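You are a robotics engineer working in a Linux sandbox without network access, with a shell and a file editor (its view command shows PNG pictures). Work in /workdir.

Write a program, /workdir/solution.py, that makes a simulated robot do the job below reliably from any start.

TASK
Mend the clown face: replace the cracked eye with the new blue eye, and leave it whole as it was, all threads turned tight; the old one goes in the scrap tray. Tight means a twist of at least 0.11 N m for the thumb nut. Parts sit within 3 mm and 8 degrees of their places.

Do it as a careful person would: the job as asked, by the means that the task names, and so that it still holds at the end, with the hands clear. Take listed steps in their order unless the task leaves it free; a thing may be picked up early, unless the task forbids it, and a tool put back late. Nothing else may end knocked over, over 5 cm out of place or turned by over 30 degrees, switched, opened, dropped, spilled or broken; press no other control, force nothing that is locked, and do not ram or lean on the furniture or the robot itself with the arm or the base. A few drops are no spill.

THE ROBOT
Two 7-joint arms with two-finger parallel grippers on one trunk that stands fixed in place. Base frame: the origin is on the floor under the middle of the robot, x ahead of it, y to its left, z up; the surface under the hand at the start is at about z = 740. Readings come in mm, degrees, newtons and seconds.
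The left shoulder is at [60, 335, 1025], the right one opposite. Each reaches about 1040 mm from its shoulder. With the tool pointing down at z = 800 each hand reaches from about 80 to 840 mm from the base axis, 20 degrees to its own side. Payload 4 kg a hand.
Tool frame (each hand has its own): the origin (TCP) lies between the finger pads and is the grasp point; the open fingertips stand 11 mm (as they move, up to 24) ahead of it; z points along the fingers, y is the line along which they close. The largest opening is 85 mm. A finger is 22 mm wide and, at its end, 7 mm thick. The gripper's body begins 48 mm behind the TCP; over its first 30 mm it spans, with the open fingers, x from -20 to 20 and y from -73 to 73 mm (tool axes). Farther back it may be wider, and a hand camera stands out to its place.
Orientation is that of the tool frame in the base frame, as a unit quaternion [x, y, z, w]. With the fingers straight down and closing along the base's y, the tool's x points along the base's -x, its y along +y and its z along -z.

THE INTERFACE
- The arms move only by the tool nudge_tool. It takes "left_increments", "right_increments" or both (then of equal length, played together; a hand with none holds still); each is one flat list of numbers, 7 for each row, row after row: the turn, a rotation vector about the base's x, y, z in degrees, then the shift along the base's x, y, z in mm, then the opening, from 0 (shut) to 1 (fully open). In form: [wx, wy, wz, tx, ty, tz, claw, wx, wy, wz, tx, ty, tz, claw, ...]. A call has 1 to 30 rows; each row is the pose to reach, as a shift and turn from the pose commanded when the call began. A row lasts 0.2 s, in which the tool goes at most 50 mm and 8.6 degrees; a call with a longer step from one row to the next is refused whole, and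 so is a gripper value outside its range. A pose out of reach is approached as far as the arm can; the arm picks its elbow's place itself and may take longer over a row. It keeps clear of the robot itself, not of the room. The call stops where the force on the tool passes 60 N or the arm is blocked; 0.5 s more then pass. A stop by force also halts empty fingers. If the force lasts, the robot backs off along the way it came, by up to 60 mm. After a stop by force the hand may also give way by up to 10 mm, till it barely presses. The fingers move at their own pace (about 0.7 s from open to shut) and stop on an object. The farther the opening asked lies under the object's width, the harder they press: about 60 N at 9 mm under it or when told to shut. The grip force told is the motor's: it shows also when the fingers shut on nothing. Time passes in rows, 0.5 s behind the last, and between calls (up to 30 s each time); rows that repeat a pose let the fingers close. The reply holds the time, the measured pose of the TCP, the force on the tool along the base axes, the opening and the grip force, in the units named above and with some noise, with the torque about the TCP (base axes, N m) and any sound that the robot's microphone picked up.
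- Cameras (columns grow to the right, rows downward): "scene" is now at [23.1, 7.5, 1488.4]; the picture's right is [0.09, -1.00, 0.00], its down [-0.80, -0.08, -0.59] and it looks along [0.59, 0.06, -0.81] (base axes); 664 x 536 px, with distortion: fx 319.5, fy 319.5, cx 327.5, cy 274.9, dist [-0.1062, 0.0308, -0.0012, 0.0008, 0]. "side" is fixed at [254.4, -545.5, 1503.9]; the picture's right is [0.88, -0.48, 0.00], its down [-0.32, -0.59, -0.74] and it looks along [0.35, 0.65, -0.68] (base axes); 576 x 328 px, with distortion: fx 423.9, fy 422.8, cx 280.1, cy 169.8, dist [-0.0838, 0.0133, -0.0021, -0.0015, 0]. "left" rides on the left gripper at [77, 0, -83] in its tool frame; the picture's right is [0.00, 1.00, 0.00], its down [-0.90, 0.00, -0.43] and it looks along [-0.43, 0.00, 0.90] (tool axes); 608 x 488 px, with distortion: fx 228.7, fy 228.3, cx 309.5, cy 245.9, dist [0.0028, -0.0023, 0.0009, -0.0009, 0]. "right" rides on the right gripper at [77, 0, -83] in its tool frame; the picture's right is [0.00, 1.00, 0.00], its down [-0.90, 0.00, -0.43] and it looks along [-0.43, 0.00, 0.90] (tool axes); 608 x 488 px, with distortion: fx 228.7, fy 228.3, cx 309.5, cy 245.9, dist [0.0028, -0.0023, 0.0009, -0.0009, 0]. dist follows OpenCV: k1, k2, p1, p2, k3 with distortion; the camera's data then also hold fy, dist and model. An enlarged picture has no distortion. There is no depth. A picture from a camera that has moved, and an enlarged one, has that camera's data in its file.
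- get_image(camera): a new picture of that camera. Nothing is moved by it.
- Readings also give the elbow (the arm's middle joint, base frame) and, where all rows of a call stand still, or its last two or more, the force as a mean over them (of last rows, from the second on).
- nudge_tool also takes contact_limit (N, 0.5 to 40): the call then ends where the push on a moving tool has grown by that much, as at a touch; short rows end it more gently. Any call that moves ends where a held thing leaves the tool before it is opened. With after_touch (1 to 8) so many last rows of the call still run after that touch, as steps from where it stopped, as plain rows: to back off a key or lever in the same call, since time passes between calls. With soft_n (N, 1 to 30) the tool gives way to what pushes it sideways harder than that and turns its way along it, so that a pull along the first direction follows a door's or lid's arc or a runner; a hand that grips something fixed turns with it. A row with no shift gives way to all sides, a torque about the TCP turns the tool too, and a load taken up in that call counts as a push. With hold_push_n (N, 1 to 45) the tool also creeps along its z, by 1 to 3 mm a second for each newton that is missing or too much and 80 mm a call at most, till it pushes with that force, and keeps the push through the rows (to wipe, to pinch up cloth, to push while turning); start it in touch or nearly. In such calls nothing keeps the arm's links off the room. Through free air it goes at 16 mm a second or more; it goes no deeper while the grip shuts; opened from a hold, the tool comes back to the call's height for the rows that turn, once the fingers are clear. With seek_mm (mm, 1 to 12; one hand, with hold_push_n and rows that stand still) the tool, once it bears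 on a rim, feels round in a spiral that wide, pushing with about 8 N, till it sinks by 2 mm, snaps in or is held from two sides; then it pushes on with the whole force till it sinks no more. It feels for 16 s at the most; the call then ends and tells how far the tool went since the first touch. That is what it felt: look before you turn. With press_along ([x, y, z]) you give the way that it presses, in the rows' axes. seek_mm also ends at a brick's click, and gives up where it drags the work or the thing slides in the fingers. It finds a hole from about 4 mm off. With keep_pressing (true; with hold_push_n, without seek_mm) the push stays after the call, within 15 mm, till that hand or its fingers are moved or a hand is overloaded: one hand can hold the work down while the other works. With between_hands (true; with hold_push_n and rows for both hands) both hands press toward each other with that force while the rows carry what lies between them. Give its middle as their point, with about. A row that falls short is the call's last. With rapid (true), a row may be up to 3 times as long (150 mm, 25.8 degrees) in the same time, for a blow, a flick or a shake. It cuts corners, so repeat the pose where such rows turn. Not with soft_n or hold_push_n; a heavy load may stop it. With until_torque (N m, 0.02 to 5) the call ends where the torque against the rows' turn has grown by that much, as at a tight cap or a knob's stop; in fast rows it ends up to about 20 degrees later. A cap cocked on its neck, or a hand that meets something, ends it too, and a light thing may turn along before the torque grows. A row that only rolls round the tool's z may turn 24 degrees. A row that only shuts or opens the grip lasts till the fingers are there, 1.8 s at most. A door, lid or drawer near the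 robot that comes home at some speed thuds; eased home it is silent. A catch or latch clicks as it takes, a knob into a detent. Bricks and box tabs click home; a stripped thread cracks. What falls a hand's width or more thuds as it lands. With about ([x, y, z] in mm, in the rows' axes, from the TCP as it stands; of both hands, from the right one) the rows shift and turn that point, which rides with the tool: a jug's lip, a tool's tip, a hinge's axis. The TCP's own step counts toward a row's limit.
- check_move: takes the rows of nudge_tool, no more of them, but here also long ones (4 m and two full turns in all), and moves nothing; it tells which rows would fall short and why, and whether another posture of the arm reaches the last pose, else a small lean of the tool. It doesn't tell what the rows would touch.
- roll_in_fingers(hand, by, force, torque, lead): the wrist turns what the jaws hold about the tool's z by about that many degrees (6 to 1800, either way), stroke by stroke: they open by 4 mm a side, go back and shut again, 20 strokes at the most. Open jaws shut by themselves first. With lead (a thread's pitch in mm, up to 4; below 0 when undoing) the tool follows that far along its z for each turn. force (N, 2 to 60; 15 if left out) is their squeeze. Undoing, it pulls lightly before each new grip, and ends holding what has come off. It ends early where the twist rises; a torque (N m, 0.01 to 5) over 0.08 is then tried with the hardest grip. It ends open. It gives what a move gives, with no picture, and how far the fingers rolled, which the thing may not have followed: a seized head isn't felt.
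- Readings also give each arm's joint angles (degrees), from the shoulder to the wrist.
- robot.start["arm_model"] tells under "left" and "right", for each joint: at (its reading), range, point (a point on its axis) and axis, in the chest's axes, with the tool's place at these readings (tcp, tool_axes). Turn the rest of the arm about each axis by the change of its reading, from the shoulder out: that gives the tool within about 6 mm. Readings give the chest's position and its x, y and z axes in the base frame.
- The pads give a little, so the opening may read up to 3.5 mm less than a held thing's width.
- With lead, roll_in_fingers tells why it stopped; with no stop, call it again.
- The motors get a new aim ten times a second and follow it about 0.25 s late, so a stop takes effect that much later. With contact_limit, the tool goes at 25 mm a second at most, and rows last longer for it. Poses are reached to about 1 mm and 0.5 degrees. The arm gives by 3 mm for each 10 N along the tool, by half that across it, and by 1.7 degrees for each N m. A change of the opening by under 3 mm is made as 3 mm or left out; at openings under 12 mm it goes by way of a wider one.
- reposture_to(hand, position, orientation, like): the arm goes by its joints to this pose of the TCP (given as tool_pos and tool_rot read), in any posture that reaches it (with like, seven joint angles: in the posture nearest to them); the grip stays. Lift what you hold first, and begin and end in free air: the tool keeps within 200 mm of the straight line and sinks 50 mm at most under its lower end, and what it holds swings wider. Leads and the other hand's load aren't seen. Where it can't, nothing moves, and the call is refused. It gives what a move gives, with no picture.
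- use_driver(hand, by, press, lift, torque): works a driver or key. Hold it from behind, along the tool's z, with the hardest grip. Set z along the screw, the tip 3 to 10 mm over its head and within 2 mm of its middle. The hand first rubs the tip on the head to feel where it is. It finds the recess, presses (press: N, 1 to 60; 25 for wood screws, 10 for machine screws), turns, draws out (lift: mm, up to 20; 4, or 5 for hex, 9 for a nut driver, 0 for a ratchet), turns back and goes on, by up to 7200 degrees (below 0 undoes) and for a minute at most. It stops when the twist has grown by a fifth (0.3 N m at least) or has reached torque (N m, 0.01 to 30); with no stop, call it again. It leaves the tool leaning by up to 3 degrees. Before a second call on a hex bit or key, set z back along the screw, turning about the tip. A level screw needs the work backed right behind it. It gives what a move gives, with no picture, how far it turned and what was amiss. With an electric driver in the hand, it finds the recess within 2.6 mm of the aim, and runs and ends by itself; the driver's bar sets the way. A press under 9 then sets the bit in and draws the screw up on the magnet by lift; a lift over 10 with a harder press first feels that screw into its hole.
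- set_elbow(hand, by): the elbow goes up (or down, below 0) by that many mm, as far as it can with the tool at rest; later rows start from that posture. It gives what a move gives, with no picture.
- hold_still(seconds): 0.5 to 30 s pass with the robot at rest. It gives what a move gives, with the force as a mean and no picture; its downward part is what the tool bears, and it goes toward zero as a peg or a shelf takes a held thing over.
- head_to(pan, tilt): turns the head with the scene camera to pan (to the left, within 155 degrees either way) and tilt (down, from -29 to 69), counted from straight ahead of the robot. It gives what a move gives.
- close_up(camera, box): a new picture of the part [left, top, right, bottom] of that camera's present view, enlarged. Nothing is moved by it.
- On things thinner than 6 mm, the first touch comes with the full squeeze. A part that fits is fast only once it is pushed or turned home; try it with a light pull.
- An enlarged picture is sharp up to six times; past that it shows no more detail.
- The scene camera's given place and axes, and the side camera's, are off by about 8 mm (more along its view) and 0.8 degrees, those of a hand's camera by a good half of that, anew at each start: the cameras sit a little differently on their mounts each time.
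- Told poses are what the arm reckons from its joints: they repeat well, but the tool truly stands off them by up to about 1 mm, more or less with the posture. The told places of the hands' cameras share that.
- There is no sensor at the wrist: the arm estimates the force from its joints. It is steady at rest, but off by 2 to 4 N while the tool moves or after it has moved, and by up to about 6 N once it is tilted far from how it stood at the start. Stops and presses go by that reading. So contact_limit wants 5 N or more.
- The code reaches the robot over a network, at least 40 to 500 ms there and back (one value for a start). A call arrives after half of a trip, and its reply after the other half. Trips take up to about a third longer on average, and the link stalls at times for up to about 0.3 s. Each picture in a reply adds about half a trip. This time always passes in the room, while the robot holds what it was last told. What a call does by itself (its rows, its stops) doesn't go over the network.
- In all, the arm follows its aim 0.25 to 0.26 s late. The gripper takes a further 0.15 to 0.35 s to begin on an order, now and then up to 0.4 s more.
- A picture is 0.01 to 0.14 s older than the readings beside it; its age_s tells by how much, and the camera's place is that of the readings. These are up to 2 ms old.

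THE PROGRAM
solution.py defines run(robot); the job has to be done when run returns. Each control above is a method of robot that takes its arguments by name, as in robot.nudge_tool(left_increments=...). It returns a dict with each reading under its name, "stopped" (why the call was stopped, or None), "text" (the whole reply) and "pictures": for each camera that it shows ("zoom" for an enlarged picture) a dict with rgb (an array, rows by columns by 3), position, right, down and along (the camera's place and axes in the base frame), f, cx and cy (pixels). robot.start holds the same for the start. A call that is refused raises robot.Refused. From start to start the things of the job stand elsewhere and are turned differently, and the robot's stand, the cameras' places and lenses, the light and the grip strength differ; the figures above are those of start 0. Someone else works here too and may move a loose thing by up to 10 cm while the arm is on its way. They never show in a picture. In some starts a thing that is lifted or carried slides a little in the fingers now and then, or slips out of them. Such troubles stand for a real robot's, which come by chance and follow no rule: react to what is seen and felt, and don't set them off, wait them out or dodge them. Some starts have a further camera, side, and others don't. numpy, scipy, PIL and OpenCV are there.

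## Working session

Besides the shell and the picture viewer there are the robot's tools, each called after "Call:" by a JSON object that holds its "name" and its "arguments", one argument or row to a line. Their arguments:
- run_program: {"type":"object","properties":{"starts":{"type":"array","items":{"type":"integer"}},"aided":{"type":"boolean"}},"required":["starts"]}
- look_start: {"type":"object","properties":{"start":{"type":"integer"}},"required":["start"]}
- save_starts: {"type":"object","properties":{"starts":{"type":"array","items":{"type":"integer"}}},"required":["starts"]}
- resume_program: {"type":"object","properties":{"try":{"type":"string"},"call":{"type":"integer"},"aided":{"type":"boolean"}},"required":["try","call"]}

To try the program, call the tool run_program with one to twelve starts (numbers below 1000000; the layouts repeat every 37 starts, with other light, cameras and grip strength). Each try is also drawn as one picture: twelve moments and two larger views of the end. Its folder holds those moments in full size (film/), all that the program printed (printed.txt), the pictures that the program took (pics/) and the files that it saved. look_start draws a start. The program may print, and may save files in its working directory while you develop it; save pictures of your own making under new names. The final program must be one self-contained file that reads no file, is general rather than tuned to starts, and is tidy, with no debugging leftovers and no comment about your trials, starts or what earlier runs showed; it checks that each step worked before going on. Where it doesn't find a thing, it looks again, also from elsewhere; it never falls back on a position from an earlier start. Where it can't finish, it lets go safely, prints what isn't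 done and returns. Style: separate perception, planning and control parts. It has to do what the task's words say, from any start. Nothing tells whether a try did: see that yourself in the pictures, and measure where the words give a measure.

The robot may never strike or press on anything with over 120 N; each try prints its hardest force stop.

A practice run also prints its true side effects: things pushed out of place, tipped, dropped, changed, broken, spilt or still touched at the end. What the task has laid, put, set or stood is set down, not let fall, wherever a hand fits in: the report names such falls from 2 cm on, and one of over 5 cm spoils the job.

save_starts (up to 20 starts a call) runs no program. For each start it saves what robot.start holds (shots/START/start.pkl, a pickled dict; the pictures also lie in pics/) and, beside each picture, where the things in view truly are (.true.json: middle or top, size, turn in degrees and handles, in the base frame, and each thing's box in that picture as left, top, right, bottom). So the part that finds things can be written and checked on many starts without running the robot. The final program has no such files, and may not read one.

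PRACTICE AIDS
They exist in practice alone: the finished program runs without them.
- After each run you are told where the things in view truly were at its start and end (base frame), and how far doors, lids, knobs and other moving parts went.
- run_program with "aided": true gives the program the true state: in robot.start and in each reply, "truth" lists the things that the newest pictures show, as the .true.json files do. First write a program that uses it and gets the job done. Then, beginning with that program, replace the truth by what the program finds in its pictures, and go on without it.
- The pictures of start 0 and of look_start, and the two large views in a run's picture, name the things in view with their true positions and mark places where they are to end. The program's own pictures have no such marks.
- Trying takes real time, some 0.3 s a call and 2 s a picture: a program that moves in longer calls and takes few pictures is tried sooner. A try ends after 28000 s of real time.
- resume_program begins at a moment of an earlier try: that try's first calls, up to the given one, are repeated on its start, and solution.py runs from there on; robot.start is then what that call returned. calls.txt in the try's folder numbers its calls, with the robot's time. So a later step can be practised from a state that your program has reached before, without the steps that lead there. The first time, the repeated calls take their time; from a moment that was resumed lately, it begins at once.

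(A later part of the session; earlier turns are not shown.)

```bash
cd /workdir && cat src/a_head.py src/b_shapes.py
```

```text
"""Mends the clown face: swaps its cracked eye for the new blue one.

The face plate, the thumb nut and the eye clamp come off and are laid on the table, the cracked
eye goes into the scrap tray, and everything goes back over the new eye. One arm does the work
and sees by its hand camera. Lengths are in mm, angles in degrees, poses are 4 x 4 matrices.

The file has four parts: geometry, perception, planning and control.
"""
from collections import namedtuple
from contextlib import suppress
from functools import lru_cache

import cv2
import numpy as np
from scipy import ndimage
from scipy.spatial import ConvexHull
from scipy.spatial.transform import Rotation


# ======================================================================================
# Geometry: poses, and the shapes of the parts and of the hand
# ======================================================================================

UP = np.array([0.0, 0.0, 1.0])


def turn(vector):
    """The rotation matrix of a rotation vector in degrees."""
    return Rotation.from_rotvec(vector, degrees=True).as_matrix()


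def turn_vector(matrix):
    return Rotation.from_matrix(matrix[:3, :3]).as_rotvec(degrees=True)


def pose(place=(0, 0, 0), axes=None):
    matrix = np.eye(4)
    matrix[:3, 3] = place
    if axes is not None:
        matrix[:3, :3] = axes
    return matrix


def upright(place, heading=0.0):
    return pose(place, turn(UP * heading))


def spun(heading):
    return upright((0, 0, 0), heading)


def shifted(matrix, shift):
    return pose(matrix[:3, 3] + shift, matrix[:3, :3])


def raised(matrix, height):
    """A pose, lifted if need be so that it is no lower than a height."""
    return shifted(matrix, UP * max(0.0, height - matrix[2, 3]))


def carry(matrix, points):
    """Points given in the frame of a pose, in the outer frame."""
    return np.asarray(points, float) @ matrix[:3, :3].T + matrix[:3, 3]


def inverse(matrix):
    return pose(-matrix[:3, :3].T @ matrix[:3, 3], matrix[:3, :3].T)


def unit(vector):
    return vector / np.linalg.norm(vector, axis=-1, keepdims=True)


def bearing(vector):
    return float(np.degrees(np.arctan2(vector[1], vector[0])))


def angle_between(first, second):
    return float(np.degrees(np.arccos(np.clip(unit(first) @ unit(second), -1, 1))))


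def difference(first, second):
    """How far two poses are apart, and by what angle."""
    return (np.linalg.norm((first - second)[:3, 3]),
            np.linalg.norm(turn_vector(first @ inverse(second))))


def wrapped(angle):
    return (angle + 180) % 360 - 180


def tilt_of(matrix):
    return angle_between(matrix[:3, 2], UP)


def arc(radius, height, centre=(0, 0), first=0, last=360, step=1.0):
    """Points on a level circle, about `step` apart."""
    count = max(8, int(np.radians(abs(last - first)) * radius / step))
    angles = np.radians(np.linspace(first, last, count, endpoint=False))
    return np.c_[centre[0] + radius * np.cos(angles), centre[1] + radius * np.sin(angles),
                 np.full(count, float(height))]


def lathe(profile, centre=(0, 0), step=1.0):
    """Points on a round body, from the (radius, height) pairs of its profile."""
    return np.vstack([arc(radius, height, centre, step=step) for radius, height in profile])


def dome(radius, rise, base, first=0):
    """The profile of an egg's end, from a latitude on."""
    latitudes = np.radians(np.arange(first, 89, 7))
    return list(zip(radius * np.cos(latitudes), base + rise * np.sin(latitudes)))


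def corners(xs, ys, zs):
    return np.array([(x, y, z) for x in xs for y in ys for z in zs], float)


def prism(points, height):
    return np.vstack([points, points + UP * height])


def mirrored(half):
    """A closed curve from its half on one side of the x axis."""
    return np.vstack([half, half[::-1] * [1, -1, 1]])


def wire(solid, step=3.0):
    """Points along all edges of a convex solid."""
    faces = ConvexHull(solid).simplices
    pairs = np.unique(np.sort(np.vstack([faces[:, :2], faces[:, 1:], faces[:, ::2]])), axis=0)
    return np.vstack([np.linspace(start, end, 2 + int(np.linalg.norm(end - start) / step))
                      for start, end in solid[pairs]])


# An outline is a closed curve, or the silhouette of a convex solid, with a material inside it
# (None: any edge will do). It is seen only while the part's top faces the camera by at least the
# cosine `facing` (below 0: its underside), and only where the solids in `behind` don't cover it.
Outline = namedtuple('Outline', 'points material solid facing behind', defaults=(False, 0.0, ()))

# The hand, in the tool frame.

FINGERS_DOWN = np.diag([-1.0, 1.0, -1.0])
CAMERA_IN_TOOL = pose((77, 0, -83), turn((0, -25.54, 0)) @ turn((0, 0, 90)))
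PINCH_AHEAD = 16.0
WIDE_OPEN = 85.0
BEHIND_THE_FINGERS = [corners((-20, 20), (-73, 73), (-48, -78)),
                      corners((45, 100), (-25, 25), (-68, -110)),
                      lathe([(48, -78), (48, -160), (60, -200), (60, -320)], step=25)]


def tool_pose(place, yaw=0.0, lean=0.0, roll=0.0):
    """The tool pointing down, leant toward its camera, rolled toward a finger, and then yawed."""
    axes = Rotation.from_euler('ZXY', (yaw, roll, -lean), degrees=True).as_matrix()
    return pose(place, axes @ FINGERS_DOWN)


def backed(tool, distance):
    return tool @ pose((0, 0, -distance))


def tip_reach(opening):
    """How far the fingertips stand ahead of the TCP: the fingers swing on links as they close."""
    return 11.4 + 57.15 * (np.sqrt(1 - (opening / 114.3 - 0.096) ** 2) - 0.7604)


def pad_solid(opening, side):
    tip = tip_reach(opening)
    bend = np.radians(np.linspace(0, 90, 6))
    edge = np.vstack([np.c_[5.8 + 5.2 * np.cos(bend), tip - 5.2 + 5.2 * np.sin(bend)],
                      [11, tip - 37.5]])
    return np.array([(way * x, side * (opening / 2 + y), z)
                     for x, z in edge for way in (1, -1) for y in (0, 6.5)])


def link_solids(opening, side):
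    """The back of a finger and the two links that carry it."""
    tip, half = tip_reach(opening), opening / 2
    return [corners((-8, 8), side * np.array([half + 7, half + 14.5]), (tip - 7, tip - 45)),
            np.vstack([corners((-14, 14), side * np.array([half + 3, half + 20]), [tip - 35]),
                       corners((-20, 20), side * np.array([half + 1, half + 12]), [tip - 50]),
                       corners((-20, 20), side * np.array([6, 20]), [-75])]),
            np.vstack([corners((-12, 12), side * np.array([half + 10, half + 30]), [tip - 41]),
                       corners((-12, 12), side * np.array([half + 20, half + 35]), [tip - 52]),
                       corners((-12, 12), side * np.array([48, 68]), [-85])])]


def finger_solids(opening):
    return [solid for side in (1, -1)
            for solid in (pad_solid(opening, side), *link_solids(opening, side))]


def hand_in_view(opening):
    """Solids that cover all that the hand's camera sees of the hand."""
    return [corners((-30, 30), (-55, 55), (-54, -80)),
            *finger_solids(opening - 0.8), *finger_solids(opening + 2)]


@lru_cache(None)
def hand_points(opening):
    return np.vstack([*(wire(solid) for solid in finger_solids(opening)),
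                      *(wire(solid, 8.0) for solid in BEHIND_THE_FINGERS)])


HAND_HULL = hand_points(28)[ConvexHull(hand_points(28)).vertices]


def pad_outlines(opening):
    return [Outline(pad_solid(opening, side), 'dark', True, behind=link_solids(opening, side))
            for side in (1, -1)]


# The parts. Each frame has its origin on the part's underside; x points from chin to brow.


class Part:
    """A loose thing: how it looks, what room it takes and how it is held.

    `patch` tells the material by which it is searched for, the middle of that patch and the range
    of its area; `sure` is the share of its outline that has to be seen. A round part may also rest
    on its side or on its top, in the poses `lying` and `overturned`. `pinch` is the point between
    the pads, `floor` the least height of the fingertips, `width` the opening when it is held,
    `spins` the ways round it can be held, and `depth` how far it has to rise to leave its seat.
    """

    def __init__(self, name, shape, solids, patch, sure=0.55, lying=None, overturned=None,
                 pinch=(0, 0, 0), floor=0.0, width=0.0, spins=range(0, 360, 10), depth=0.0):
        self.name, self.shape, self.solids, self.sure = name, shape, solids, sure
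        self.lying, self.is_round = lying, lying is not None
        self.standing = [np.eye(4)] + ([] if overturned is None else [overturned])
        self.material, self.middle, self.areas = patch
        self.pinch, self.floor, self.width = np.array(pinch, float), floor, width
        self.spins, self.depth = spins, depth
        self.points = np.vstack([wire(solid) for solid in solids])
        self.centre = (self.points.min(0) + self.points.max(0)) / 2
        self.radius = np.linalg.norm(self.points - self.centre, axis=1).max()


def make_plate():
    middle = np.array([-7.9, 0.0, 42.3])
    nose = lathe(dome(9.5, 11, middle[2], -70), middle[:2])
    across = np.linspace(-0.9, 0.9, 25)
    mouth = np.vstack([np.c_[-32.0 + 11.3 * across ** 2, 14.15 * across, 28.65 + 2.6 * across ** 2],
                       np.c_[-25.6 + 4.9 * across ** 2, -14.15 * across, np.full(25, 31.4)]])
    rounding = [(np.cos(angle) ** 0.69, 31.2 * np.sin(angle) ** 0.69)
                for angle in np.radians(np.arange(0, 89, 8))]
    shell = lathe(rounding, step=0.08) * [47.6, 42.6, 1]
    coarse = lathe(rounding[::2], step=0.35) * [47.6, 42.6, 1]
    return Part('face plate',
                [Outline(nose, 'red', True), Outline(mouth, 'red', facing=0.2, behind=[nose]),
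                 Outline(shell, None, True, behind=[nose])],
                [coarse, lathe(dome(9.5, 11, middle[2], -70)[::4], middle[:2], 5)],
                ('red', middle, (130, 520)), pinch=middle + UP * 0.7, floor=33, width=18.8, depth=36)


def make_nut():
    wheel, collar = [(9.68, 2.1), (9.68, 10.5)], [(6.75, 0), (6.75, 2.1)]
    body, foot = lathe(wheel, step=0.7), lathe(collar, step=0.7)
    return Part('thumb nut',
                [Outline(body, 'brass', True, behind=[foot]),
                 Outline(foot, 'brass', True, behind=[body]),
                 *(Outline(arc(radius, height, step=0.6), None, facing=facing)
                   for radius, height, facing in ((3.32, 10.5, 0.3), (9.54, 10.5, 0.3),
                                                  (3.32, 0, -0.3), (9.54, 2.1, -0.3))),
                 Outline(arc(6.75, 2.1, step=0.3), None, facing=-0.3, behind=[foot * 0.96])],
                [lathe([collar[0], *wheel], step=4)], ('brass', (0, 0, 6), (130, 520)),
                lying=pose((0, 0, 8.7), turn((0, 90, 0))),
                overturned=pose((0, 0, 10.5), turn((0, 180, 0))),
                pinch=(0, 0, 9.5), floor=1.4, width=18.4, depth=8)


def make_clamp():
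    rim = np.vstack([arc(8.9, 9, (0, 0), 177, 90, 0.8),
                     np.linspace((0, 8.9, 9), (16.5, 8.9, 9), 20),
                     arc(13.76, 9, (29.7, 17.95), 205, -55, 0.8),
                     np.linspace((37.5, 4, 9), (38.5, 0.4, 9), 4)])
    rings = [(29.7, side * 17.95) for side in (1, -1)]
    return Part('eye clamp',
                [Outline(mirrored(rim), 'grey', facing=0.3),
                 Outline(arc(3.69, 9, step=0.5), None, facing=0.3),
                 *(Outline(arc(10.6, 9, ring, step=0.8), None, facing=0.3) for ring in rings)],
                [prism(np.vstack([arc(8.9, 0, step=4), arc(8.9, 0, (29.7, 0), step=4)]), 9),
                 *(prism(arc(13.76, 0, ring, step=5), 9) for ring in rings)],
                ('slate', (22, 0, 8), (700, 2300)),
                pinch=(2, 0, 9.5), floor=1.2, width=18.0, spins=(0, 180), depth=30)


def make_eye(name, iris):
    profile = [(9.96, 5.8), *dome(9.96, 5.9, 28.1)]
    body, flange = lathe(profile, step=0.7), lathe([(11.92, 1.8), (11.92, 5.8)], step=0.7)
    return Part(name,
                [Outline(body, 'grey', True, behind=[flange]),
                 Outline(flange, None, True, behind=[body]),
                 Outline(arc(11.92, 5.8, step=0.7), None, facing=0.2, behind=[body]),
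                 Outline(arc(6.62, 33, step=0.6), iris, facing=0.55),
                 *([Outline(arc(2.62, 34.5, step=0.5), 'shade', facing=0.55)] if iris else [])],
                [lathe([profile[0], *profile[1::3]], step=4), lathe([(12, 0), (12, 5.8)], step=4)],
                ('pale', (0, 0, 18), (200, 1100)), lying=pose((0, 0, 12.4), turn((0, 95, 0))),
                pinch=(0, 0, 23.7), floor=8, width=19.8, depth=9)


def make_tray():
    quarter = arc(8, 0, (34.5, 26.7), 0, 91, 1.5)
    rim = np.vstack([quarter * [x, y, 1] for x in (1, -1) for y in (1, -1)])
    body = np.vstack([rim * [0.93, 0.92, 1], rim + UP * 21])
    walls = [corners((-42.5, 42.5), side * np.array([30, 35]), (0, 22)) for side in (1, -1)]
    walls += [corners(side * np.array([37.5, 42.5]), (-35, 35), (0, 22)) for side in (1, -1)]
    return Part('scrap tray', [Outline(body, 'grey', True)],
                [corners((-40, 40), (-32, 32), (0, 4)), *walls],
                ('slate', (0, 0, 14), (3000, 9500)), sure=0.37)


def make_head():
    """The solids of the fixed head, in the frame of the face plate that sits on it."""
    edge = arc(1, 0, step=0.3)
    rim = [prism(np.vstack([pair * [47, 42, 1], pair * [40, 35, 1]]), 4.5)
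           for pair in np.stack([edge, np.roll(edge, 1, 0)], axis=1)]
    return [corners((-67, 56), (-55, 55), (-52, -41)), corners((-60, -40), (-20, 20), (-45, -8)),
            corners((-25, 5), (-48, 48), (-25, -3)), prism(edge * [48, 43, 1] - UP * 40, 39.6),
            lathe([(3, 0), (3, 20.7)], (-21, 0), 3), *rim]


PLATE, NUT, CLAMP, TRAY = make_plate(), make_nut(), make_clamp(), make_tray()
OLD_EYE, NEW_EYE = make_eye('cracked eye', None), make_eye('new eye', 'blue')
GOOD_EYE = make_eye('good eye', 'blue')
HEAD_SOLIDS = make_head()

# Where the parts sit in the head.
HEAD_ABOVE_TABLE = 52.3
CLAMP_SEAT = pose((-21, 0, 0.7))
NUT_SEAT = pose((-21, 0, 9.7))
SOCKETS = {side: pose((8.7, side * 18, -5)) for side in (1, -1)}
THREAD_LENGTH = 6.2
LOOSE_NUT_HEIGHT = 6.8
TRAY_FLOOR = pose((0, 0, 4))
```

```bash
cd /workdir && cat src/c_core.py src/d_find.py
```

```text
# ======================================================================================
# Perception: pictures, colours and the fitting of outlines
# ======================================================================================

def ramp(values, low, high):
    return np.clip((values - low) / (high - low), 0, 1)


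# How much a pixel looks like each material, from its redness, yellowness and brightness,
# all three as logarithms and counted from the table's wood.
MATERIALS = {
    'wood': lambda red, yellow, light: (ramp(np.hypot(red, yellow), 0.16, 0.08)
                                        * ramp(light, -1.1, -0.7)),
    'red': lambda red, yellow, light: ramp(red, 0.35, 0.85),
    'blue': lambda red, yellow, light: ramp(red, -0.25, -0.6),
    'brass': lambda red, yellow, light: ramp(yellow, 0.05, 0.45),
    'grey': lambda red, yellow, light: ramp(red + yellow, 0.05, -0.4),
    'pale': lambda red, yellow, light: ramp(red + yellow, 0, -0.26) * ramp(light, -0.9, -0.5),
    'slate': lambda red, yellow, light: ramp(red + yellow, 0, -0.3) * ramp(light, -0.1, -0.5),
    'dark': lambda red, yellow, light: ramp(light, -0.4, -1.3),
    'shade': lambda red, yellow, light: -1.5 * light,
}


def wood_colour(rgb):
    """The colour of the table's top, which fills much of any wide picture."""
    pixels = np.reshape(rgb, (-1, 3)).astype(np.float32) + 1
    red, green, blue = np.log(pixels).T
    wooden = (abs(red - green - 0.17) < 0.15) & (abs(green - blue - 0.31) < 0.16) & (green > 4.2)
    return np.median(pixels[wooden] if wooden.any() else pixels, axis=0)


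class Camera:
    """What has been learnt about a camera: its error on the mount and the colour of wood in it."""

    def __init__(self):
        self.mount = np.eye(4)
        self.wood = None


def told_pose(picture):
    axes = np.array([picture[name] for name in ('right', 'down', 'along')], float).T
    return pose(picture['position'], Rotation.from_matrix(axes).as_matrix())


class View:
    """An undistorted picture and the place it was taken from.

    A view from the hand also knows the tool's pose and the opening, and what the hand blocks.
    """

    def __init__(self, picture, camera, tool_place=None, opening=None):
        self.rgb = np.asarray(picture['rgb'], np.float32)
        self.camera = camera
        self.focal = float(picture['f'])
        self.centre = np.array([picture['cx'], picture['cy']], float)
        self.told = told_pose(picture)
        self.opening, self.tool, self.blinds = opening, None, []
        if tool_place is not None:
            self.tool = pose(tool_place, (self.told @ inverse(CAMERA_IN_TOOL))[:3, :3])
            self.told = self.tool @ CAMERA_IN_TOOL
            self.blinds = [carry(self.tool, solid) for solid in hand_in_view(opening)]
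        self._colours = None
        self._materials = {}

    @property
    def frame(self):
        return self.told @ self.camera.mount

    @property
    def origin(self):
        return self.frame[:3, 3]

    def project(self, points, frame=None):
        """The pixels of points, and how many pixels a millimetre spans at each."""
        local = carry(inverse(self.frame if frame is None else frame), points)
        scale = self.focal / np.maximum(local[..., 2], 5.0)
        return self.centre + local[..., :2] * scale[..., None], scale

    def ray(self, pixels):
        flat = (np.asarray(pixels, float) - self.centre) / self.focal
        return unit(np.concatenate([flat, np.ones_like(flat[..., :1])], -1) @ self.frame[:3, :3].T)

    def at_height(self, pixels, height):
        ray = self.ray(pixels)
        return self.origin + ray * (height - self.origin[2]) / np.minimum(ray[..., 2:], -0.02)

    def holds(self, pixels, margin=0):
        size = np.array(self.rgb.shape[1::-1])
        return np.all((pixels >= margin) & (pixels <= size - 1 - margin), axis=-1)

    def cover(self, solids, frame=None):
        """The mask of the pixels that some convex solids cover."""
        mask = np.zeros(self.rgb.shape[:2], np.uint8)
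        for solid in solids:
            pixels = np.clip(self.project(solid, frame)[0], -4000, 4000)
            cv2.fillConvexPoly(mask, cv2.convexHull(np.round(pixels).astype(np.int32)), 1)
        return mask.astype(bool)

    def material(self, name):
        if self._colours is None:
            levels = np.log(cv2.GaussianBlur(self.rgb, (0, 0), 0.9) / self.camera.wood + 0.03)
            red, green, blue = np.moveaxis(levels, -1, 0)
            self._colours = red - green, green - blue, green
        if name not in self._materials:
            self._materials[name] = MATERIALS[name](*self._colours)
        return self._materials[name]


def sample(image, pixels):
    return ndimage.map_coordinates(image, [pixels[..., 1], pixels[..., 0]], order=1, mode='nearest')


def trace(outline, place, view, frame):
    """The points of an outline as a view sees it, in the part's frame, and their outward normals."""
    points = outline.points
    if outline.solid:
        pixels = view.project(carry(place, points), frame)[0]
        points = points[cv2.convexHull(pixels.astype(np.float32), returnPoints=False)[:, 0]]
        ring = np.vstack([points, points[:1]])
        pixels, scale = view.project(carry(place, ring), frame)
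        along = np.r_[0, np.cumsum(np.linalg.norm(np.diff(pixels, axis=0), axis=1))] / scale.mean()
        stations = np.arange(0, along[-1] - 0.4, 0.8)
        points = np.column_stack([np.interp(stations, along, axis) for axis in ring.T])
    pixels = view.project(carry(place, points), frame)[0]
    chords = np.roll(pixels, -1, 0) - np.roll(pixels, 1, 0)
    normals = unit(chords[:, ::-1] * [1, -1] + 1e-9)
    return points, normals * np.sign(np.sum(normals * (pixels - pixels.mean(0))))


EDGE_DOUBT = 0.8
Marks = namedtuple('Marks', 'points normals edges found')


def locate_edges(view, outline, lines, half):
    """On each line of pixels, where the outline's material ends: counted in samples from the middle.

    The material picks the edge; the steepest change of colour next to it tells its exact place.
    """
    layers = np.array([sample(layer, lines) for layer in np.moveaxis(view.rgb, -1, 0)])
    steepness = np.linalg.norm(ndimage.gaussian_filter1d(layers, half / 2.5, order=1), axis=0)
    if outline.material is None:
        level = ndimage.uniform_filter1d(np.linalg.norm(layers, axis=0), 2 * half + 1)
        drops = np.minimum(5 * half * steepness / (level + 40), 0.6)
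    else:
        kernel = np.r_[np.arange(1, half + 1), 0, -np.arange(half, 0, -1)] / (half * (half + 1) / 2)
        drops = ndimage.correlate1d(sample(view.material(outline.material), lines), kernel)
    middle, rows = lines.shape[1] // 2, np.arange(len(lines))
    places = np.arange(2 * half + 1, 2 * (middle - half))
    nearness = 1 - 0.5 * ((places - middle) / (places[-1] - middle)) ** 2
    picked = places[np.argmax(drops[:, places] * nearness, axis=1)]
    around = picked[:, None] + np.arange(-half, half + 1)
    best = around[rows, np.argmax(steepness[rows[:, None], around], axis=1)]
    before, peak, after = (steepness[rows, best + k] for k in (-1, 0, 1))
    fine = np.clip(0.5 * (after - before) / np.maximum(2 * peak - before - after, 1e-6), -1, 1)
    return best + fine - middle, drops[rows, picked]


def screened(points, origin, screens):
    """Which points have a convex solid, given by its planes, between them and the origin."""
    hidden = np.zeros(len(points), bool)
    for planes in screens:
        heights = planes[:, :3] @ origin + planes[:, 3] + 0.3
        rates = (points - origin) @ planes[:, :3].T + 1e-12
        crossings = -heights / rates
        enter = np.where(rates < 0, crossings, 0).max(axis=1)
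        hidden |= enter < np.where(rates > 0, crossings, 1).min(axis=1).clip(max=0.992)
    return hidden


def find_edges(shape, place, view, frame, blocked, screens, reach):
    """Looks across each outline of a shape, up to `reach` either way, for the edge it makes."""
    marks = [Marks(np.zeros((0, 3)), np.zeros((0, 2)), np.zeros((0, 2)), np.zeros(0, bool))]
    for outline in shape:
        facing = unit(frame[:3, 3] - carry(place, outline.points.mean(0))) @ place[:3, 2]
        if facing * outline.facing < outline.facing ** 2:
            continue
        points, normals = trace(outline, place, view, frame)
        pixels, scale = view.project(carry(place, points), frame)
        hidden = blocked | view.cover([carry(place, solid) for solid in outline.behind], frame)
        seen = view.holds(pixels, 2) & (sample(hidden.view(np.uint8), pixels) == 0)
        seen &= ~screened(carry(place, points), frame[:3, 3], screens)
        if not seen.any():
            continue
        points, normals, pixels, scale = points[seen], normals[seen], pixels[seen], scale.mean()
        step = max(0.5, 0.06 * scale)
        half = max(3, int(round(0.4 * scale / step)))
        count = max(3, int(reach * scale / step)) + 2 * half + 1
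        lines = pixels[:, None] + np.arange(-count, count + 1)[:, None] * step * normals[:, None]
        offsets, strengths = locate_edges(view, outline, lines, half)
        marks.append(Marks(points, normals, pixels + step * offsets[:, None] * normals,
                           strengths > 0.13))
    return Marks(*(np.concatenate(column) for column in zip(*marks)))


Fit = namedtuple('Fit', 'place score mount')


def fit(shape, guess, views, slack, reach=4.0, axes=np.eye(3), pivot=None, others=(),
        mount_slack=(0,) * 6, anchors=()):
    """Moves a shape from a guess until its outlines lie on the edges in the views.

    `slack` tells how far it is expected to shift along and turn about `axes`, and `mount_slack`
    the same for the camera on its mount; what has no slack stays as it is. `others` are solids
    that may stand in front of it, `anchors` further (view, shape, pose) triples with a known pose.
    The score is the share of the visible outline that has found its edge.
    """
    slack = np.array([*slack, *mount_slack], float)
    free = np.flatnonzero(slack)
    pivot = carry(guess, shape[0].points.mean(0) if pivot is None else pivot)
    screens = [ConvexHull(solid).equations for solid in others]
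    blocked = [view.cover(view.blinds) for view in views]
    blocked += [view.cover([]) for view, _, _ in anchors]

    def unpack(values):
        change = np.zeros(12)
        change[free] = values * slack[free]
        spin = turn(axes @ change[3:6])
        place = pose(pivot - spin @ pivot + axes @ change[:3], spin) @ guess
        sights = [(view, shape, place) for view in views] + list(anchors)
        return sights, sights[0][0].camera.mount @ pose(change[6:9], turn(change[9:]))

    def misses(values, marks):
        sights, mount = unpack(values)
        parts = []
        for (view, _, place), mark in zip(sights, marks):
            pixels, scale = view.project(carry(place, mark.points), view.told @ mount)
            parts.append(np.sum((pixels - mark.edges) * mark.normals, axis=1) / scale)
        return np.concatenate(parts)

    values = np.zeros(len(free))
    for width in [*np.geomspace(reach, 0.8, 1 + int(2 * np.log2(reach / 0.8))), 0.8]:
        sights, mount = unpack(values)
        marks = [find_edges(outlines, place, view, view.told @ mount, mask, screens, width)
                 for (view, outlines, place), mask in zip(sights, blocked)]
        found = np.concatenate([mark.found for mark in marks])
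        if found.sum() < 6:
            return Fit(sights[0][2], 0.0, mount)
        miss = misses(values, marks)
        slopes = np.array([(misses(values + 1e-3 * way, marks) - miss) / 1e-3
                           for way in np.eye(len(free))]).reshape(len(free), len(miss)).T
        for _ in range(3):
            weights = found / (1 + (miss / (0.3 * width)) ** 2) / (EDGE_DOUBT * width) ** 2
            stiffness = slopes.T @ (slopes * weights[:, None]) + np.eye(len(free))
            step = -np.linalg.solve(stiffness, slopes.T @ (weights * miss) + values)
            values, miss = values + step, miss + slopes @ step
    sights, mount = unpack(values)
    tolerance = max(0.45, 0.9 / min(view.project(place[:3, 3])[1] for view, _, place in sights))
    hits = np.sum(found & (np.abs(miss) < tolerance))
    return Fit(sights[0][2], float(hits / max(len(miss), 40)), mount)


# ======================================================================================
# Perception: finding the parts, on the table and in the hand
# ======================================================================================

TABLE_ABOUT = 740.0


def disc(radius):
    return cv2.getStructuringElement(cv2.MORPH_ELLIPSE, (2 * radius + 1,) * 2)


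Patch = namedtuple('Patch', 'view pixel place')


def patches(view, part, level, known=()):
    """The patches of a part's material and size in a view, were the part to stand at that level."""
    mask = (view.material(part.material) > 0.5) & ~view.cover([*view.blinds, *known])
    mask = cv2.morphologyEx(ndimage.binary_fill_holes(mask).view(np.uint8), cv2.MORPH_OPEN, disc(1))
    _, _, boxes, pixels = cv2.connectedComponentsWithStats(mask)
    places = view.at_height(pixels, level + part.middle[2])
    areas = boxes[:, 4] * (view.ray(pixels) @ view.frame[:3, 2]) / view.project(places)[1] ** 2
    return [Patch(view, pixel, place) for pixel, place, area
            in list(zip(pixels, places, areas))[1:] if part.areas[0] < area < part.areas[1]]


def share_of(view, material, points):
    """How much of what a view shows at some points is of a material."""
    pixels = view.project(points)[0]
    seen = view.holds(pixels) & (sample(view.cover(view.blinds).view(np.uint8), pixels) == 0)
    return float(np.sum(sample(view.material(material), pixels)[seen]) / max(seen.sum(), 1))


def noses(view):
    """Red patches that may be the clown's nose, first those with most of the table round them."""
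    def wood_around(patch):
        rings = [arc(radius, TABLE_ABOUT, patch.place, 90, 270, 6) for radius in (90, 120, 150)]
        return share_of(view, 'wood', np.vstack(rings))

    found = patches(view, PLATE, TABLE_ABOUT + HEAD_ABOVE_TABLE)
    return sorted((patch for patch in found if wood_around(patch) > 0.35),
                  key=wood_around, reverse=True)


def crossing(patches):
    """The point nearest to the lines of sight of some patches, and how far it is off them."""
    rays = [patch.view.ray(patch.pixel) for patch in patches]
    across = np.array([np.eye(3) - np.outer(ray, ray) for ray in rays])
    origins = np.array([patch.view.origin for patch in patches])
    point = np.linalg.lstsq(np.vstack(across), np.einsum('nij,nj->ni', across, origins).ravel(),
                            rcond=None)[0]
    return point, np.linalg.norm(np.einsum('nij,nj->ni', across, point - origins), axis=1).max()


def middles(part, views, level, known=()):
    """Points where two views agree on a patch of a part's material."""
    first, second = (patches(view, part, level, known) for view in views)
    crossings = [crossing((one, other)) for one in first for other in second]
    return [point for point, miss in crossings if miss < 2 + 0.15 * part.radius]


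def attitudes(part):
    """The ways in which a part comes to rest, as poses on a table at height 0."""
    if part.is_round:
        return part.standing + [spun(heading) @ part.lying for heading in range(0, 360, 30)]
    return [spun(heading) for heading in range(0, 360, 24)]


def refine(part, guess, views, others=(), reach=4.0):
    """The fit of a part that keeps its height and its tilt."""
    spin = 0 if part.is_round and tilt_of(guess) < 5 else 3 * reach
    return fit(part.shape, guess, views, (reach, reach, 0, 0, 0, spin), reach, others=others)


def recognise(part, middle, views, table, others=()):
    """The best fit of a part round a point: at rest on the table, or else lying on something."""
    fits = []
    for attitude in attitudes(part):
        offset = middle - carry(attitude, part.middle)
        if abs(offset[2] - table) < 14:
            guess = shifted(attitude, [*offset[:2], table])
            fits.append(refine(part, guess, views, others, 5.0 + 0.1 * part.radius))
        else:
            fits.append(fit(part.shape, shifted(attitude, offset), views, (5, 5, 5, 10, 10, 15), 6.0,
                            others=others))
    best = max(fits, key=lambda found: found.score)
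    free = fit(part.shape, best.place, views, (3, 3, 3, 10, 10, 10), others=others)
    return free if free.score > best.score + 0.12 else best


def recognise_face(middle, views):
    """The best fit of the nose and the mouth round a point, for a face that looks straight up."""
    guesses = [upright(middle, heading) @ pose(-PLATE.middle) for heading in range(0, 360, 20)]
    centred = fit(PLATE.shape[:1], guesses[0], views, (6, 6, 6, 0, 0, 0), 6.0).place
    fits = [fit(PLATE.shape[:2], shifted(guess, (centred - guesses[0])[:3, 3]), views,
                (2, 2, 2, 0, 0, 12), pivot=PLATE.middle) for guess in guesses]
    return max(fits, key=lambda found: found.score)


def mount_by_fingers(view):
    """Where the hand's camera sits on its mount, from where it sees the finger pads."""
    pads = pad_outlines(view.opening)
    return fit(pads, view.tool, [], (0,) * 6, 12.0, mount_slack=(5, 5, 8, 0, 0, 0.5),
               anchors=[(view, pads, view.tool)])


def mount_by_face(head, views, finger_view, reach):
    """The head's pose and the camera's mount together, from views of the face from many sides."""
    return fit(PLATE.shape[:2], head, views, (5, 5, 5, 0, 0, 5), reach, pivot=PLATE.middle,
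               mount_slack=(4, 4, 6, 1, 1, 1),
               anchors=[(finger_view, pad_outlines(finger_view.opening), finger_view.tool)])


def blueness(view, place):
    """How blue the iris of an eye at that place looks."""
    return share_of(view, 'blue', carry(place, lathe([(3.8, 34), (5.2, 33.6)])))


Hold = namedtuple('Hold', 'part place score')


def take_hold(part, place, view, others):
    """How a part lies in the fingers that have just shut on it where it rests."""
    axes = view.tool[:3, :3]
    level = turn(UP * bearing(axes[:, 1]))
    slack = (1.5, 0.6, 0, 0, 0, 0 if part.is_round and tilt_of(place) < 5 else 2)
    found = fit(part.shape, place, [view], slack, 2.5, level, part.pinch, others)
    place = found.place if found.score > 0.45 else place
    return Hold(part, inverse(view.tool) @ place, found.score)


def check_hold(hold, view):
    """How a carried part lies in the fingers now: it may have slid or swung. None if not seen."""
    part, place, axes = hold.part, view.tool @ hold.place, view.tool[:3, :3]
    same = fit(part.shape, place, [view], (0,) * 6, 0.8)
    if same.score > max(0.55, hold.score - 0.12):
        return hold
    pinch = carry(place, part.pinch)
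    turns = [(0, swing, 0) for swing in (0, 9, -9, 18, -18, 30, -30)]
    turns += [] if part.is_round else [(0, 0, twist) for twist in (6, -6, 14, -14)]
    best = max((fit(part.shape, pose(pinch, turn(axes @ vector)) @ shifted(place, -pinch), [view],
                    (2, 0.5, 2, 2, 7, 4), 4.0, axes, part.pinch) for vector in turns),
               key=lambda found: found.score)
    if best.score > max(0.5, same.score + 0.12):
        return Hold(part, inverse(view.tool) @ best.place, best.score)
    return hold if same.score > 0.42 else None
```

```bash
cd /workdir && cat /tmp/b.py; echo ------; cat /tmp/c.py; echo -----; cat dev/inject.py dev/scen1.py; echo ----; cat dev/hook.py; echo ---; cat dev/sm.py
```

```text
exec(open('/workdir/dev/lib.py').read())
print([len(grasps_of(p)[0]) for p in (NUT,NEW_EYE,CLAMP,PLATE)],len(HAND_HULL))
import time
from multiprocessing import Pool
def job(s):
  rng=np.random.default_rng(s); out=[]
  V=Views(f'022_start{s}'); v=V.at(175); b=v.bench
  wide=[V.view(e) for e in V.L if e['tool'] is not None and e['pic']['f']<240 and e['n']<40]
  keep=dict(b.places); b.places={PLATE:b.head}
  for p in (TRAY,NEW_EYE): b.places[p]=V.at(60).bench.places[p]
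  b.chart(wide[-4:]); b.places=keep
  side='left' if b.head[1,3]>0 else 'right'
  sp=Span(dict({'chest position':[0,0,1025],'chest axes':np.eye(3)}),side)
  b.places[GOOD_EYE]=b.head@SOCKETS[1]
  for k in range(9):
    part,att,seatp=[(NUT,NUT.standing[1],shifted(NUT_SEAT,UP*6.8)),(NUT,NUT.lying,shifted(NUT_SEAT,UP*6.8)),(NEW_EYE,NEW_EYE.lying,SOCKETS[-1])][k%3]
    for p in (OLD_EYE,NUT,NEW_EYE,CLAMP): b.places.pop(p,0)
    if part is NUT: b.places[NEW_EYE]=b.head@SOCKETS[-1]; b.places[CLAMP]=b.head@CLAMP_SEAT
    r=Relief(b)
    while True:
        xy=b.head[:2,3]+rng.uniform([-200,-190],[130,190]); pl=upright([*xy,b.table],rng.uniform(0,360))@att
        pts=carry(pl,part.points)
        if r.heights[1][b.cells(pts)].max()<b.table+1: break
    b.places[part]=pl
    seat=Seat(b.head@seatp); o=f'{s} {part.name[-3:]} {(xy-b.head[:2,3]).round()} x{xy[0]:.0f} z{pl[:3,2].round(1)}:'
    for k in range(5):
        t=time.time(); r=Relief(b,part)
        for stop in (seat,Parking()):
            pl=plan_carry(r,sp,part,stop.goals(r,sp,part))
            if pl: break
        if not pl: o+=' FAIL'; break
        p=pl[0]; o+=' | %s %s>%s %.0fs'%(type(stop).__name__[:1]+('u' if p.goal[2,2]>.9 else 'l'),np.round(sp.angles(b.places[part]@p.grasp))[:2].astype(int),np.round(sp.angles(p.goal@p.grasp))[:2].astype(int),time.time()-t)
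        b.places[part]=p.goal
        if stop is seat: break
    out.append(o)
  return out
with Pool(2) as P:
    for o in P.map(job,(1,2,3,4,6,7,8,10,12,13,14,15)): print('\n'.join(o))
------
exec(open('/workdir/dev/lib.py').read())
V=Views(f'022_start13'); v=V.at(170); b=v.bench
sp=Span(dict({'chest position':[0,0,1025],'chest axes':np.eye(3)}),'right')
for p in (OLD_EYE,NUT,NEW_EYE,CLAMP): b.places.pop(p,0)
for part,att in ((NUT,NUT.standing[1]),(NUT,np.eye(4)),(NUT,NUT.lying),(NEW_EYE,np.eye(4)),(NEW_EYE,NEW_EYE.lying)):
    b.places[part]=upright([595,44,b.table])@att; r=Relief(b,part)
    g,c=grasps_of(part); T=b.places[part]@g
    h=hand_points(part.width+FINGER_PLAY)
    low=(T[:,2,:3]@h.T).min(1)+T[:,2,3]-b.table
    e=work_effort(b,sp,T); y,l,ro=sp.angles(T)
    ok=np.isfinite(e)
    print(part.name,att[:3,2].round(1),'reach',sorted(set(l[ok].round().astype(int).tolist())),'\n   clear',sorted(set(l[ok&(low>0)].round().astype(int).tolist())))
    for L in (-55,-45,-35,25,35,45):
        m=ok&(abs(l-L)<1.5)
        if m.any(): print('     ',L,'low',sorted(set(low[m].round(1).tolist()))[-3:],'yaw',sorted(set(y[m].round().astype(int).tolist())))
    del b.places[part]
-----

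# ---------------------------------------------------------------- dev only: fault injection
_IDS = {3: [427, 172, 1120, 420, -187, 1088], 8: [436, 142, 1061, 433, -155, 1064], 5: [522, 150, 1024, 421, -185, 1075], 17: [505, 201, 1049, 478, -259, 1047], 9: [499, 215, 1036, 406, -217, 1106], 2: [442, 125, 1125, 461, -288, 1100], 11: [480, 255, 1019, 440, -135, 1056], 13: [518, 164, 1032, 472, -271, 1063], 6: [473, 268, 1021, 448, -103, 1053], 14: [412, 206, 1102, 436, -146, 1070], 19: [440, 133, 1123, 400, -226, 1128], 7: [425, 177, 1069, 434, -154, 1077], 0: [523, 148, 1033, 406, -216, 1108], 10: [439, 135, 1099, 506, -199, 1050], 18: [392, 240, 1107, 431, -159, 1104], 15: [406, 214, 1116, 413, -202, 1102], 12: [497, 220, 1061, 430, -163, 1110], 16: [448, 104, 1109, 520, -351, 1028], 4: [485, 246, 1038, 424, -178, 1098], 1: [412, 202, 1094, 439, -138, 1126]}

_PLAN = []
def _scenario(robot):
    p = np.r_[robot.start['left_tool_pos'], robot.start['right_tool_pos']]
    s = min(_IDS, key=lambda k: np.linalg.norm(p - _IDS[k]))
    _PLAN[:] = _SCEN.get(s, []); say('INJECT plan', s, _PLAN)
_put0, _travel0, _bring0, _run0 = Hand.put, Hand.travel, Repair.bring, run
def _put1(self, dest):
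    _S['dest'] = type(dest).__name__
    try: return _put0(self, dest)
    finally: _S['dest'] = None
def _travel1(self, tool, grip=None):
    for f in _PLAN:
        if self.hold and f[0] == 'drop' and f[1] == self.hold.part.name and (f[2] == _S.get('dest') or f[2] == 'Scrap' and not _S.get('dest')):
            _PLAN.remove(f); arm = self.arm
            route = plan_route(Relief(self.bench), self.span, arm.aim, tool, self.points(0))
            arm.glide(route[0], rest=1)
            way = [route[0]] + self.span.between(route[0], route[1], 5.0)
            k = int(round(f[3] * (len(way) - 1)))
            arm.glide(way[k], rest=1)
            say('INJECT drop', f, arm.tool[:3, 3])
            with suppress(Setback): arm.play([(arm.aim, 30)] * 2)
            with suppress(Setback): arm.play([(arm.aim, 0)] * 2)
            raise Setback('the part slipped out of the fingers (injected)')
    return _travel0(self, tool, grip)
class _Forced(Parking):
    def __init__(s, rest, tilt, headings): s.rest, s.tilt, s.headings = rest, tilt, headings
    def goals(s, relief, span, part): return [(upright((*spot, relief.bench.table), h) @ s.rest, cost) for spot, cost in relief.open_spots(part.radius) for h in s.headings]
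    def has(s, bench, part): return abs(tilt_of(bench.places[part]) - s.tilt) < 20
def _bring1(self, part, dest):
    _bring0(self, part, dest)
    for f in _PLAN:
        if f[0] == 'overturn' and part is NUT and type(dest) is Parking:
            _PLAN.remove(f); say('INJECT overturn')
            _bring0(self, NUT, _Forced(NUT.lying, 90, range(-60, 61, 10)))
            if f[1]: _bring0(self, NUT, _Forced(NUT.standing[1], 180, range(0, 360, 10)))
            say('INJECT done'); self.hand.forget(NUT); break
Hand.put, Hand.travel, Repair.bring = _put1, _travel1, _bring1
def run(robot):
    _scenario(robot); _run0(robot)
_SCEN = {0: [('overturn', 1)], 1: [('drop', 'new eye', 'Seat', 0)], 2: [('drop', 'cracked eye', 'Scrap', .6)], 3: [('drop', 'new eye', 'Seat', 1)],
         4: [('drop', 'cracked eye', 'Scrap', 1)], 5: [('drop', 'thumb nut', 'Parking', 0), ('drop', 'eye clamp', 'Seat', 1)],
         6: [('drop', 'face plate', 'Parking', 0), ('drop', 'face plate', 'Seat', 1)], 7: [('drop', 'face plate', 'Parking', .35)],
         8: [('drop', 'eye clamp', 'Parking', .3), ('drop', 'thumb nut', 'Seat', .85)], 9: [('drop', 'cracked eye', 'Scrap', 0), ('drop', 'new eye', 'Seat', .8)],
         11: [('overturn', 1)], 16: [('drop', 'eye clamp', 'Parking', 0), ('drop', 'thumb nut', 'Seat', 1)]}
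----


# ---------------------------------------------------------------- dev only
import pickle, traceback, functools, time as _time
np.set_printoptions(precision=2, suppress=True, linewidth=200)
_OUT = open('out.txt', 'w', buffering=1); _LOG = []; _S = dict(t=0, truth=[], depth=0, n=0, hand=None)
_NAMES = {'new eye': 'blue eye', 'good eye': 'blue eye'}
def say(*a): print('[%4.0f c%d]' % (_S['t'], _S['n']) + ' ' * _S['depth'], *a, file=_OUT)
def _short(a):
    if isinstance(a, Part): return a.name
    if isinstance(a, np.ndarray) and a.shape == (4, 4): return 'P%s%s' % (a[:3, 3].round(1), np.round(Span.angles(_S['span'], a)) if a[2, 2] < 0 and 'span' in _S else ' h%.1f t%.1f' % (bearing(a[:, 0]), tilt_of(a)))
    if isinstance(a, Fit): return 'Fit(%.2f %s)' % (a.score, _short(a.place))
    if isinstance(a, Hold): return 'Hold(%.2f pinch%s swing%.1f)' % (a.score, carry(a.place, a.part.pinch), np.degrees(np.arctan2(a.place[0, 2], -a.place[2, 2])))
    if isinstance(a, Plan): return 'Plan(%.2f %s)' % (a.cost, _short(a.goal @ a.grasp))
    if isinstance(a, float): return '%.2f' % a
    if isinstance(a, (bool, int, str, np.ndarray, type(None))): return str(a)
    if isinstance(a, (Seat, Parking, Scrap)): return type(a).__name__
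    if isinstance(a, (tuple, list)) and len(a) < 5: return '(' + ' '.join(filter(None, map(_short, a))) + ')'
    return ''
def _truth(part, place):
    c = carry(place, part.centre)
    ts = sorted((t for t in _S['truth'] if t['name'] == _NAMES.get(part.name, part.name) and 'centre' in t), key=lambda t: np.linalg.norm(t['centre'] - c))
    return 'err%s yaw%s tilt%s' % ((c - ts[0]['centre']).round(1), ts[0].get('yaw'), ts[0].get('tilt')) if ts else ''
def _wrap(owner, name, enter=True):
    f = owner[name] if isinstance(owner, dict) else getattr(owner, name)
    @functools.wraps(f)
    def g(*a, **k):
        args = ' '.join(filter(None, map(_short, a))) if enter else ' '.join(x.name for x in a if isinstance(x, Part))
        if enter: say(name, args)
        _S['depth'] += 1
        try: r = f(*a, **k)
        except Setback as e:
            if not hasattr(e, 'told'): e.told = 1; say('!! SETBACK', e)
            raise
        finally: _S['depth'] -= 1
        extra = ''
        if isinstance(r, Fit) and isinstance(a[0], Part): extra = _truth(a[0], r.place)
        if isinstance(r, Hold): extra = _truth(r.part, _LOG[-1]['tool'] @ r.place) + (' same' if r is a[0] else '')
        if name == 'measure': extra = 'h=%.2f ' % a[0].height + _truth(NUT, shifted(a[0].seat, UP * a[0].height))
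        if name.startswith('mount'): extra = str(r.mount[:3, 3]) + str(turn_vector(r.mount))
        if r is not None or extra or not enter: say('=', name, '' if enter else args, _short(r), extra)
        return r
    if isinstance(owner, dict): owner[name] = g
    else: setattr(owner, name, g)
for _n in ('refine', 'take_hold', 'check_hold', 'recognise_face', 'mount_by_fingers', 'mount_by_face', 'blueness'): _wrap(globals(), _n, False)
_refine = refine
def _quiet_recognise(f):
    def g(*a, **k):
        globals()['refine'] = _refine.__wrapped__
        try: return f(*a, **k)
        finally: globals()['refine'] = _refine
    return g
recognise = _quiet_recognise(recognise); _wrap(globals(), 'recognise', False)
for _n in ('search', 'examine', 'take', 'put', 'recover'): _wrap(Hand, _n)
for _n in ('first_in_reach', 'lower'): _wrap(Hand, _n, False)
for _n in ('undo', 'run_down', 'tighten'): _wrap(ThumbScrew, _n)
_wrap(ThumbScrew, 'measure', False); _wrap(Arm, 'feel_toward', False)
for _n in ('bring', 'look_inside', 'fit_plate', 'check_scrap', 'look_at', 'fit_nut'): _wrap(Repair, _n)
_wrap(globals(), 'approach_face')
_snap = Sight.snap
def _snap2(self, *a):
    v = _snap(self, *a)
    _LOG.append(dict(t=_S['t'], n=_S['n'], jpg=cv2.imencode('.jpg', v.rgb.astype(np.uint8), [cv2.IMWRITE_JPEG_QUALITY, 97, cv2.IMWRITE_JPEG_SAMPLING_FACTOR, cv2.IMWRITE_JPEG_SAMPLING_FACTOR_444])[1], pic={k: x for k, x in _S['pic'].items() if k != 'rgb'}, tool=v.tool, o=v.opening, mount=v.camera.mount, wood=v.camera.wood, truth=_S['truth'],
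                     places={p.name: q for p, q in _S['hand'].bench.places.items()} if _S['hand'] else {}, head=_S['hand'].bench.head if _S['hand'] else None, hold=(_S['hand'].hold.part.name, *_S['hand'].hold[1:]) if _S['hand'] and _S['hand'].hold else None))
    return v
Sight.snap = _snap2
_hi = Hand.__init__
def _hi2(self, *a): _hi(self, *a); _S['hand'] = self; _S['span'] = self.span
Hand.__init__ = _hi2
class _Spy:
    def __init__(s, r): s._r = r; s.start = r.start; s.Refused = r.Refused
    def __getattr__(s, n):
        def call(**k):
            try: r = getattr(s._r, n)(**k)
            except s.Refused as e: say('!! REFUSED', n, e); raise
            _S['n'] += 1; _S['t'] = r.get('time', _S['t'])
            if 'zoom' in r.get('pictures', {}): _S['truth'] = r.get('truth') or []; _S['pic'] = r['pictures']['zoom']
            side = 'left' if 'left_increments' in k else 'right'
            notes = [l for l in r['text'].split('\n') if l.startswith(('stopped', 'heard')) or 'reach' in l and 'every row' not in l or 'short' in l or 'first touch' in l]
            if notes or 'until_torque' in k or n == 'nudge_tool' and abs(r[side + '_ft_force'][2]) > 14:
                say('  >', n, ' | '.join(l.split(';')[0][:150] for l in notes).replace('the force on the tool changed by as much as was asked', 'touch'), *((r[side + '_tool_pos'], 'F', r[side + '_ft_force'], 'Tz', r[side + '_ft_torque'][2], 'o', r[side + '_opening'], 'g', r[side + '_grip_force'], 'yaw %.1f' % (bearing(Rotation.from_quat(r[side + '_tool_rot']).as_matrix()[:, 1]) - 90)) if n == 'nudge_tool' else ()))
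            return r
        return call
_run = run
def run(robot):
    try: _run(_Spy(robot))
    except Exception: say(traceback.format_exc()); print(traceback.format_exc()[-600:])
    finally: say('end'); pickle.dump(_LOG, open('views.pkl', 'wb'))
---
import sys,re,glob,numpy as np
# summary of dev runs: sm.py 022 [-v]
runs=sorted(sum((glob.glob(f'/workdir/runs/{a}*') for a in sys.argv[1:] if a[0]!='-'),[]),key=lambda r:(r.split('/')[-1][:3],int(r.split('start')[-1])))
sc={}
for r in runs:
    L=open(r+'/out.txt').read().split('\n'); ev=[]; cur=''; low=[]; tw=[]; snap=''; cal=''
    for l in L:
        m=re.search(r'\] +(take|put) (.*)',l); t=l[1:l.find(']')].replace(' ','',3)
        if m and m[1]=='take': cur=m[2].split(' P[')[0]
        if m and m[1]=='put': dest=m[2]
        m=re.search(r'= (refine|recognise|take_hold) (.*?) (Fit|Hold)\(([\d.]+)',l)
        if m:
            sc.setdefault((m[1],m[2]),[]).append(float(m[4]))
            if float(m[4])<(.45 if 'tray' in m[2] else .62): ev.append(f'{t} low {m[1]} {m[2]} {m[4]}')
        if 'mount_by_face' in l: cal=re.search(r'Fit\(([\d.]+)',l)[1]
        if 'check_hold' in l and not l.endswith('same'): ev.append(f'{t} slid {cur} '+l.split('check_hold')[1].strip()[:110])
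        m=re.search(r'= lower +([-\d.]+)',l)
        if m: low.append(cur.split()[-1][0]+dest[:2]+'%.1f'%float(m[1]))
        if '!!' in l or 'first touch' in l or 'out of reach' in l or 'fall short' in l or 'passed its limit' in l or 'Traceback' in l or 'Error' in l or 'INJECT' in l or re.search('heard: (?!pop|snap)',l): ev.append(re.sub(' +',' ',l)[:170])
        if 'torque grew' in l: tw.append('%.0f/%s'%(38-float(l.split('yaw')[-1]),l.split('Tz')[1].split()[0]))
        if 'heard: snap' in l: snap=re.search(r'F \[.*?, .*?, (.*?)\]',l)[1]+'N g'+l.split(' g ')[1].split()[0]
    print('##',r.split('/')[-1],L[-2][:12],open(r+'/printed.txt').read()[:60].strip()[:40],'cal',cal,'snap',snap,'|',*low,'|',*tw[-5:])
    for e in ev[:(99 if '-v' in sys.argv else 9)]: print('     ',e)
if '-s' in sys.argv:
    for k,v in sorted(sc.items()): print(k,len(v),np.percentile(v,[0,5,25,50]).round(2))
```

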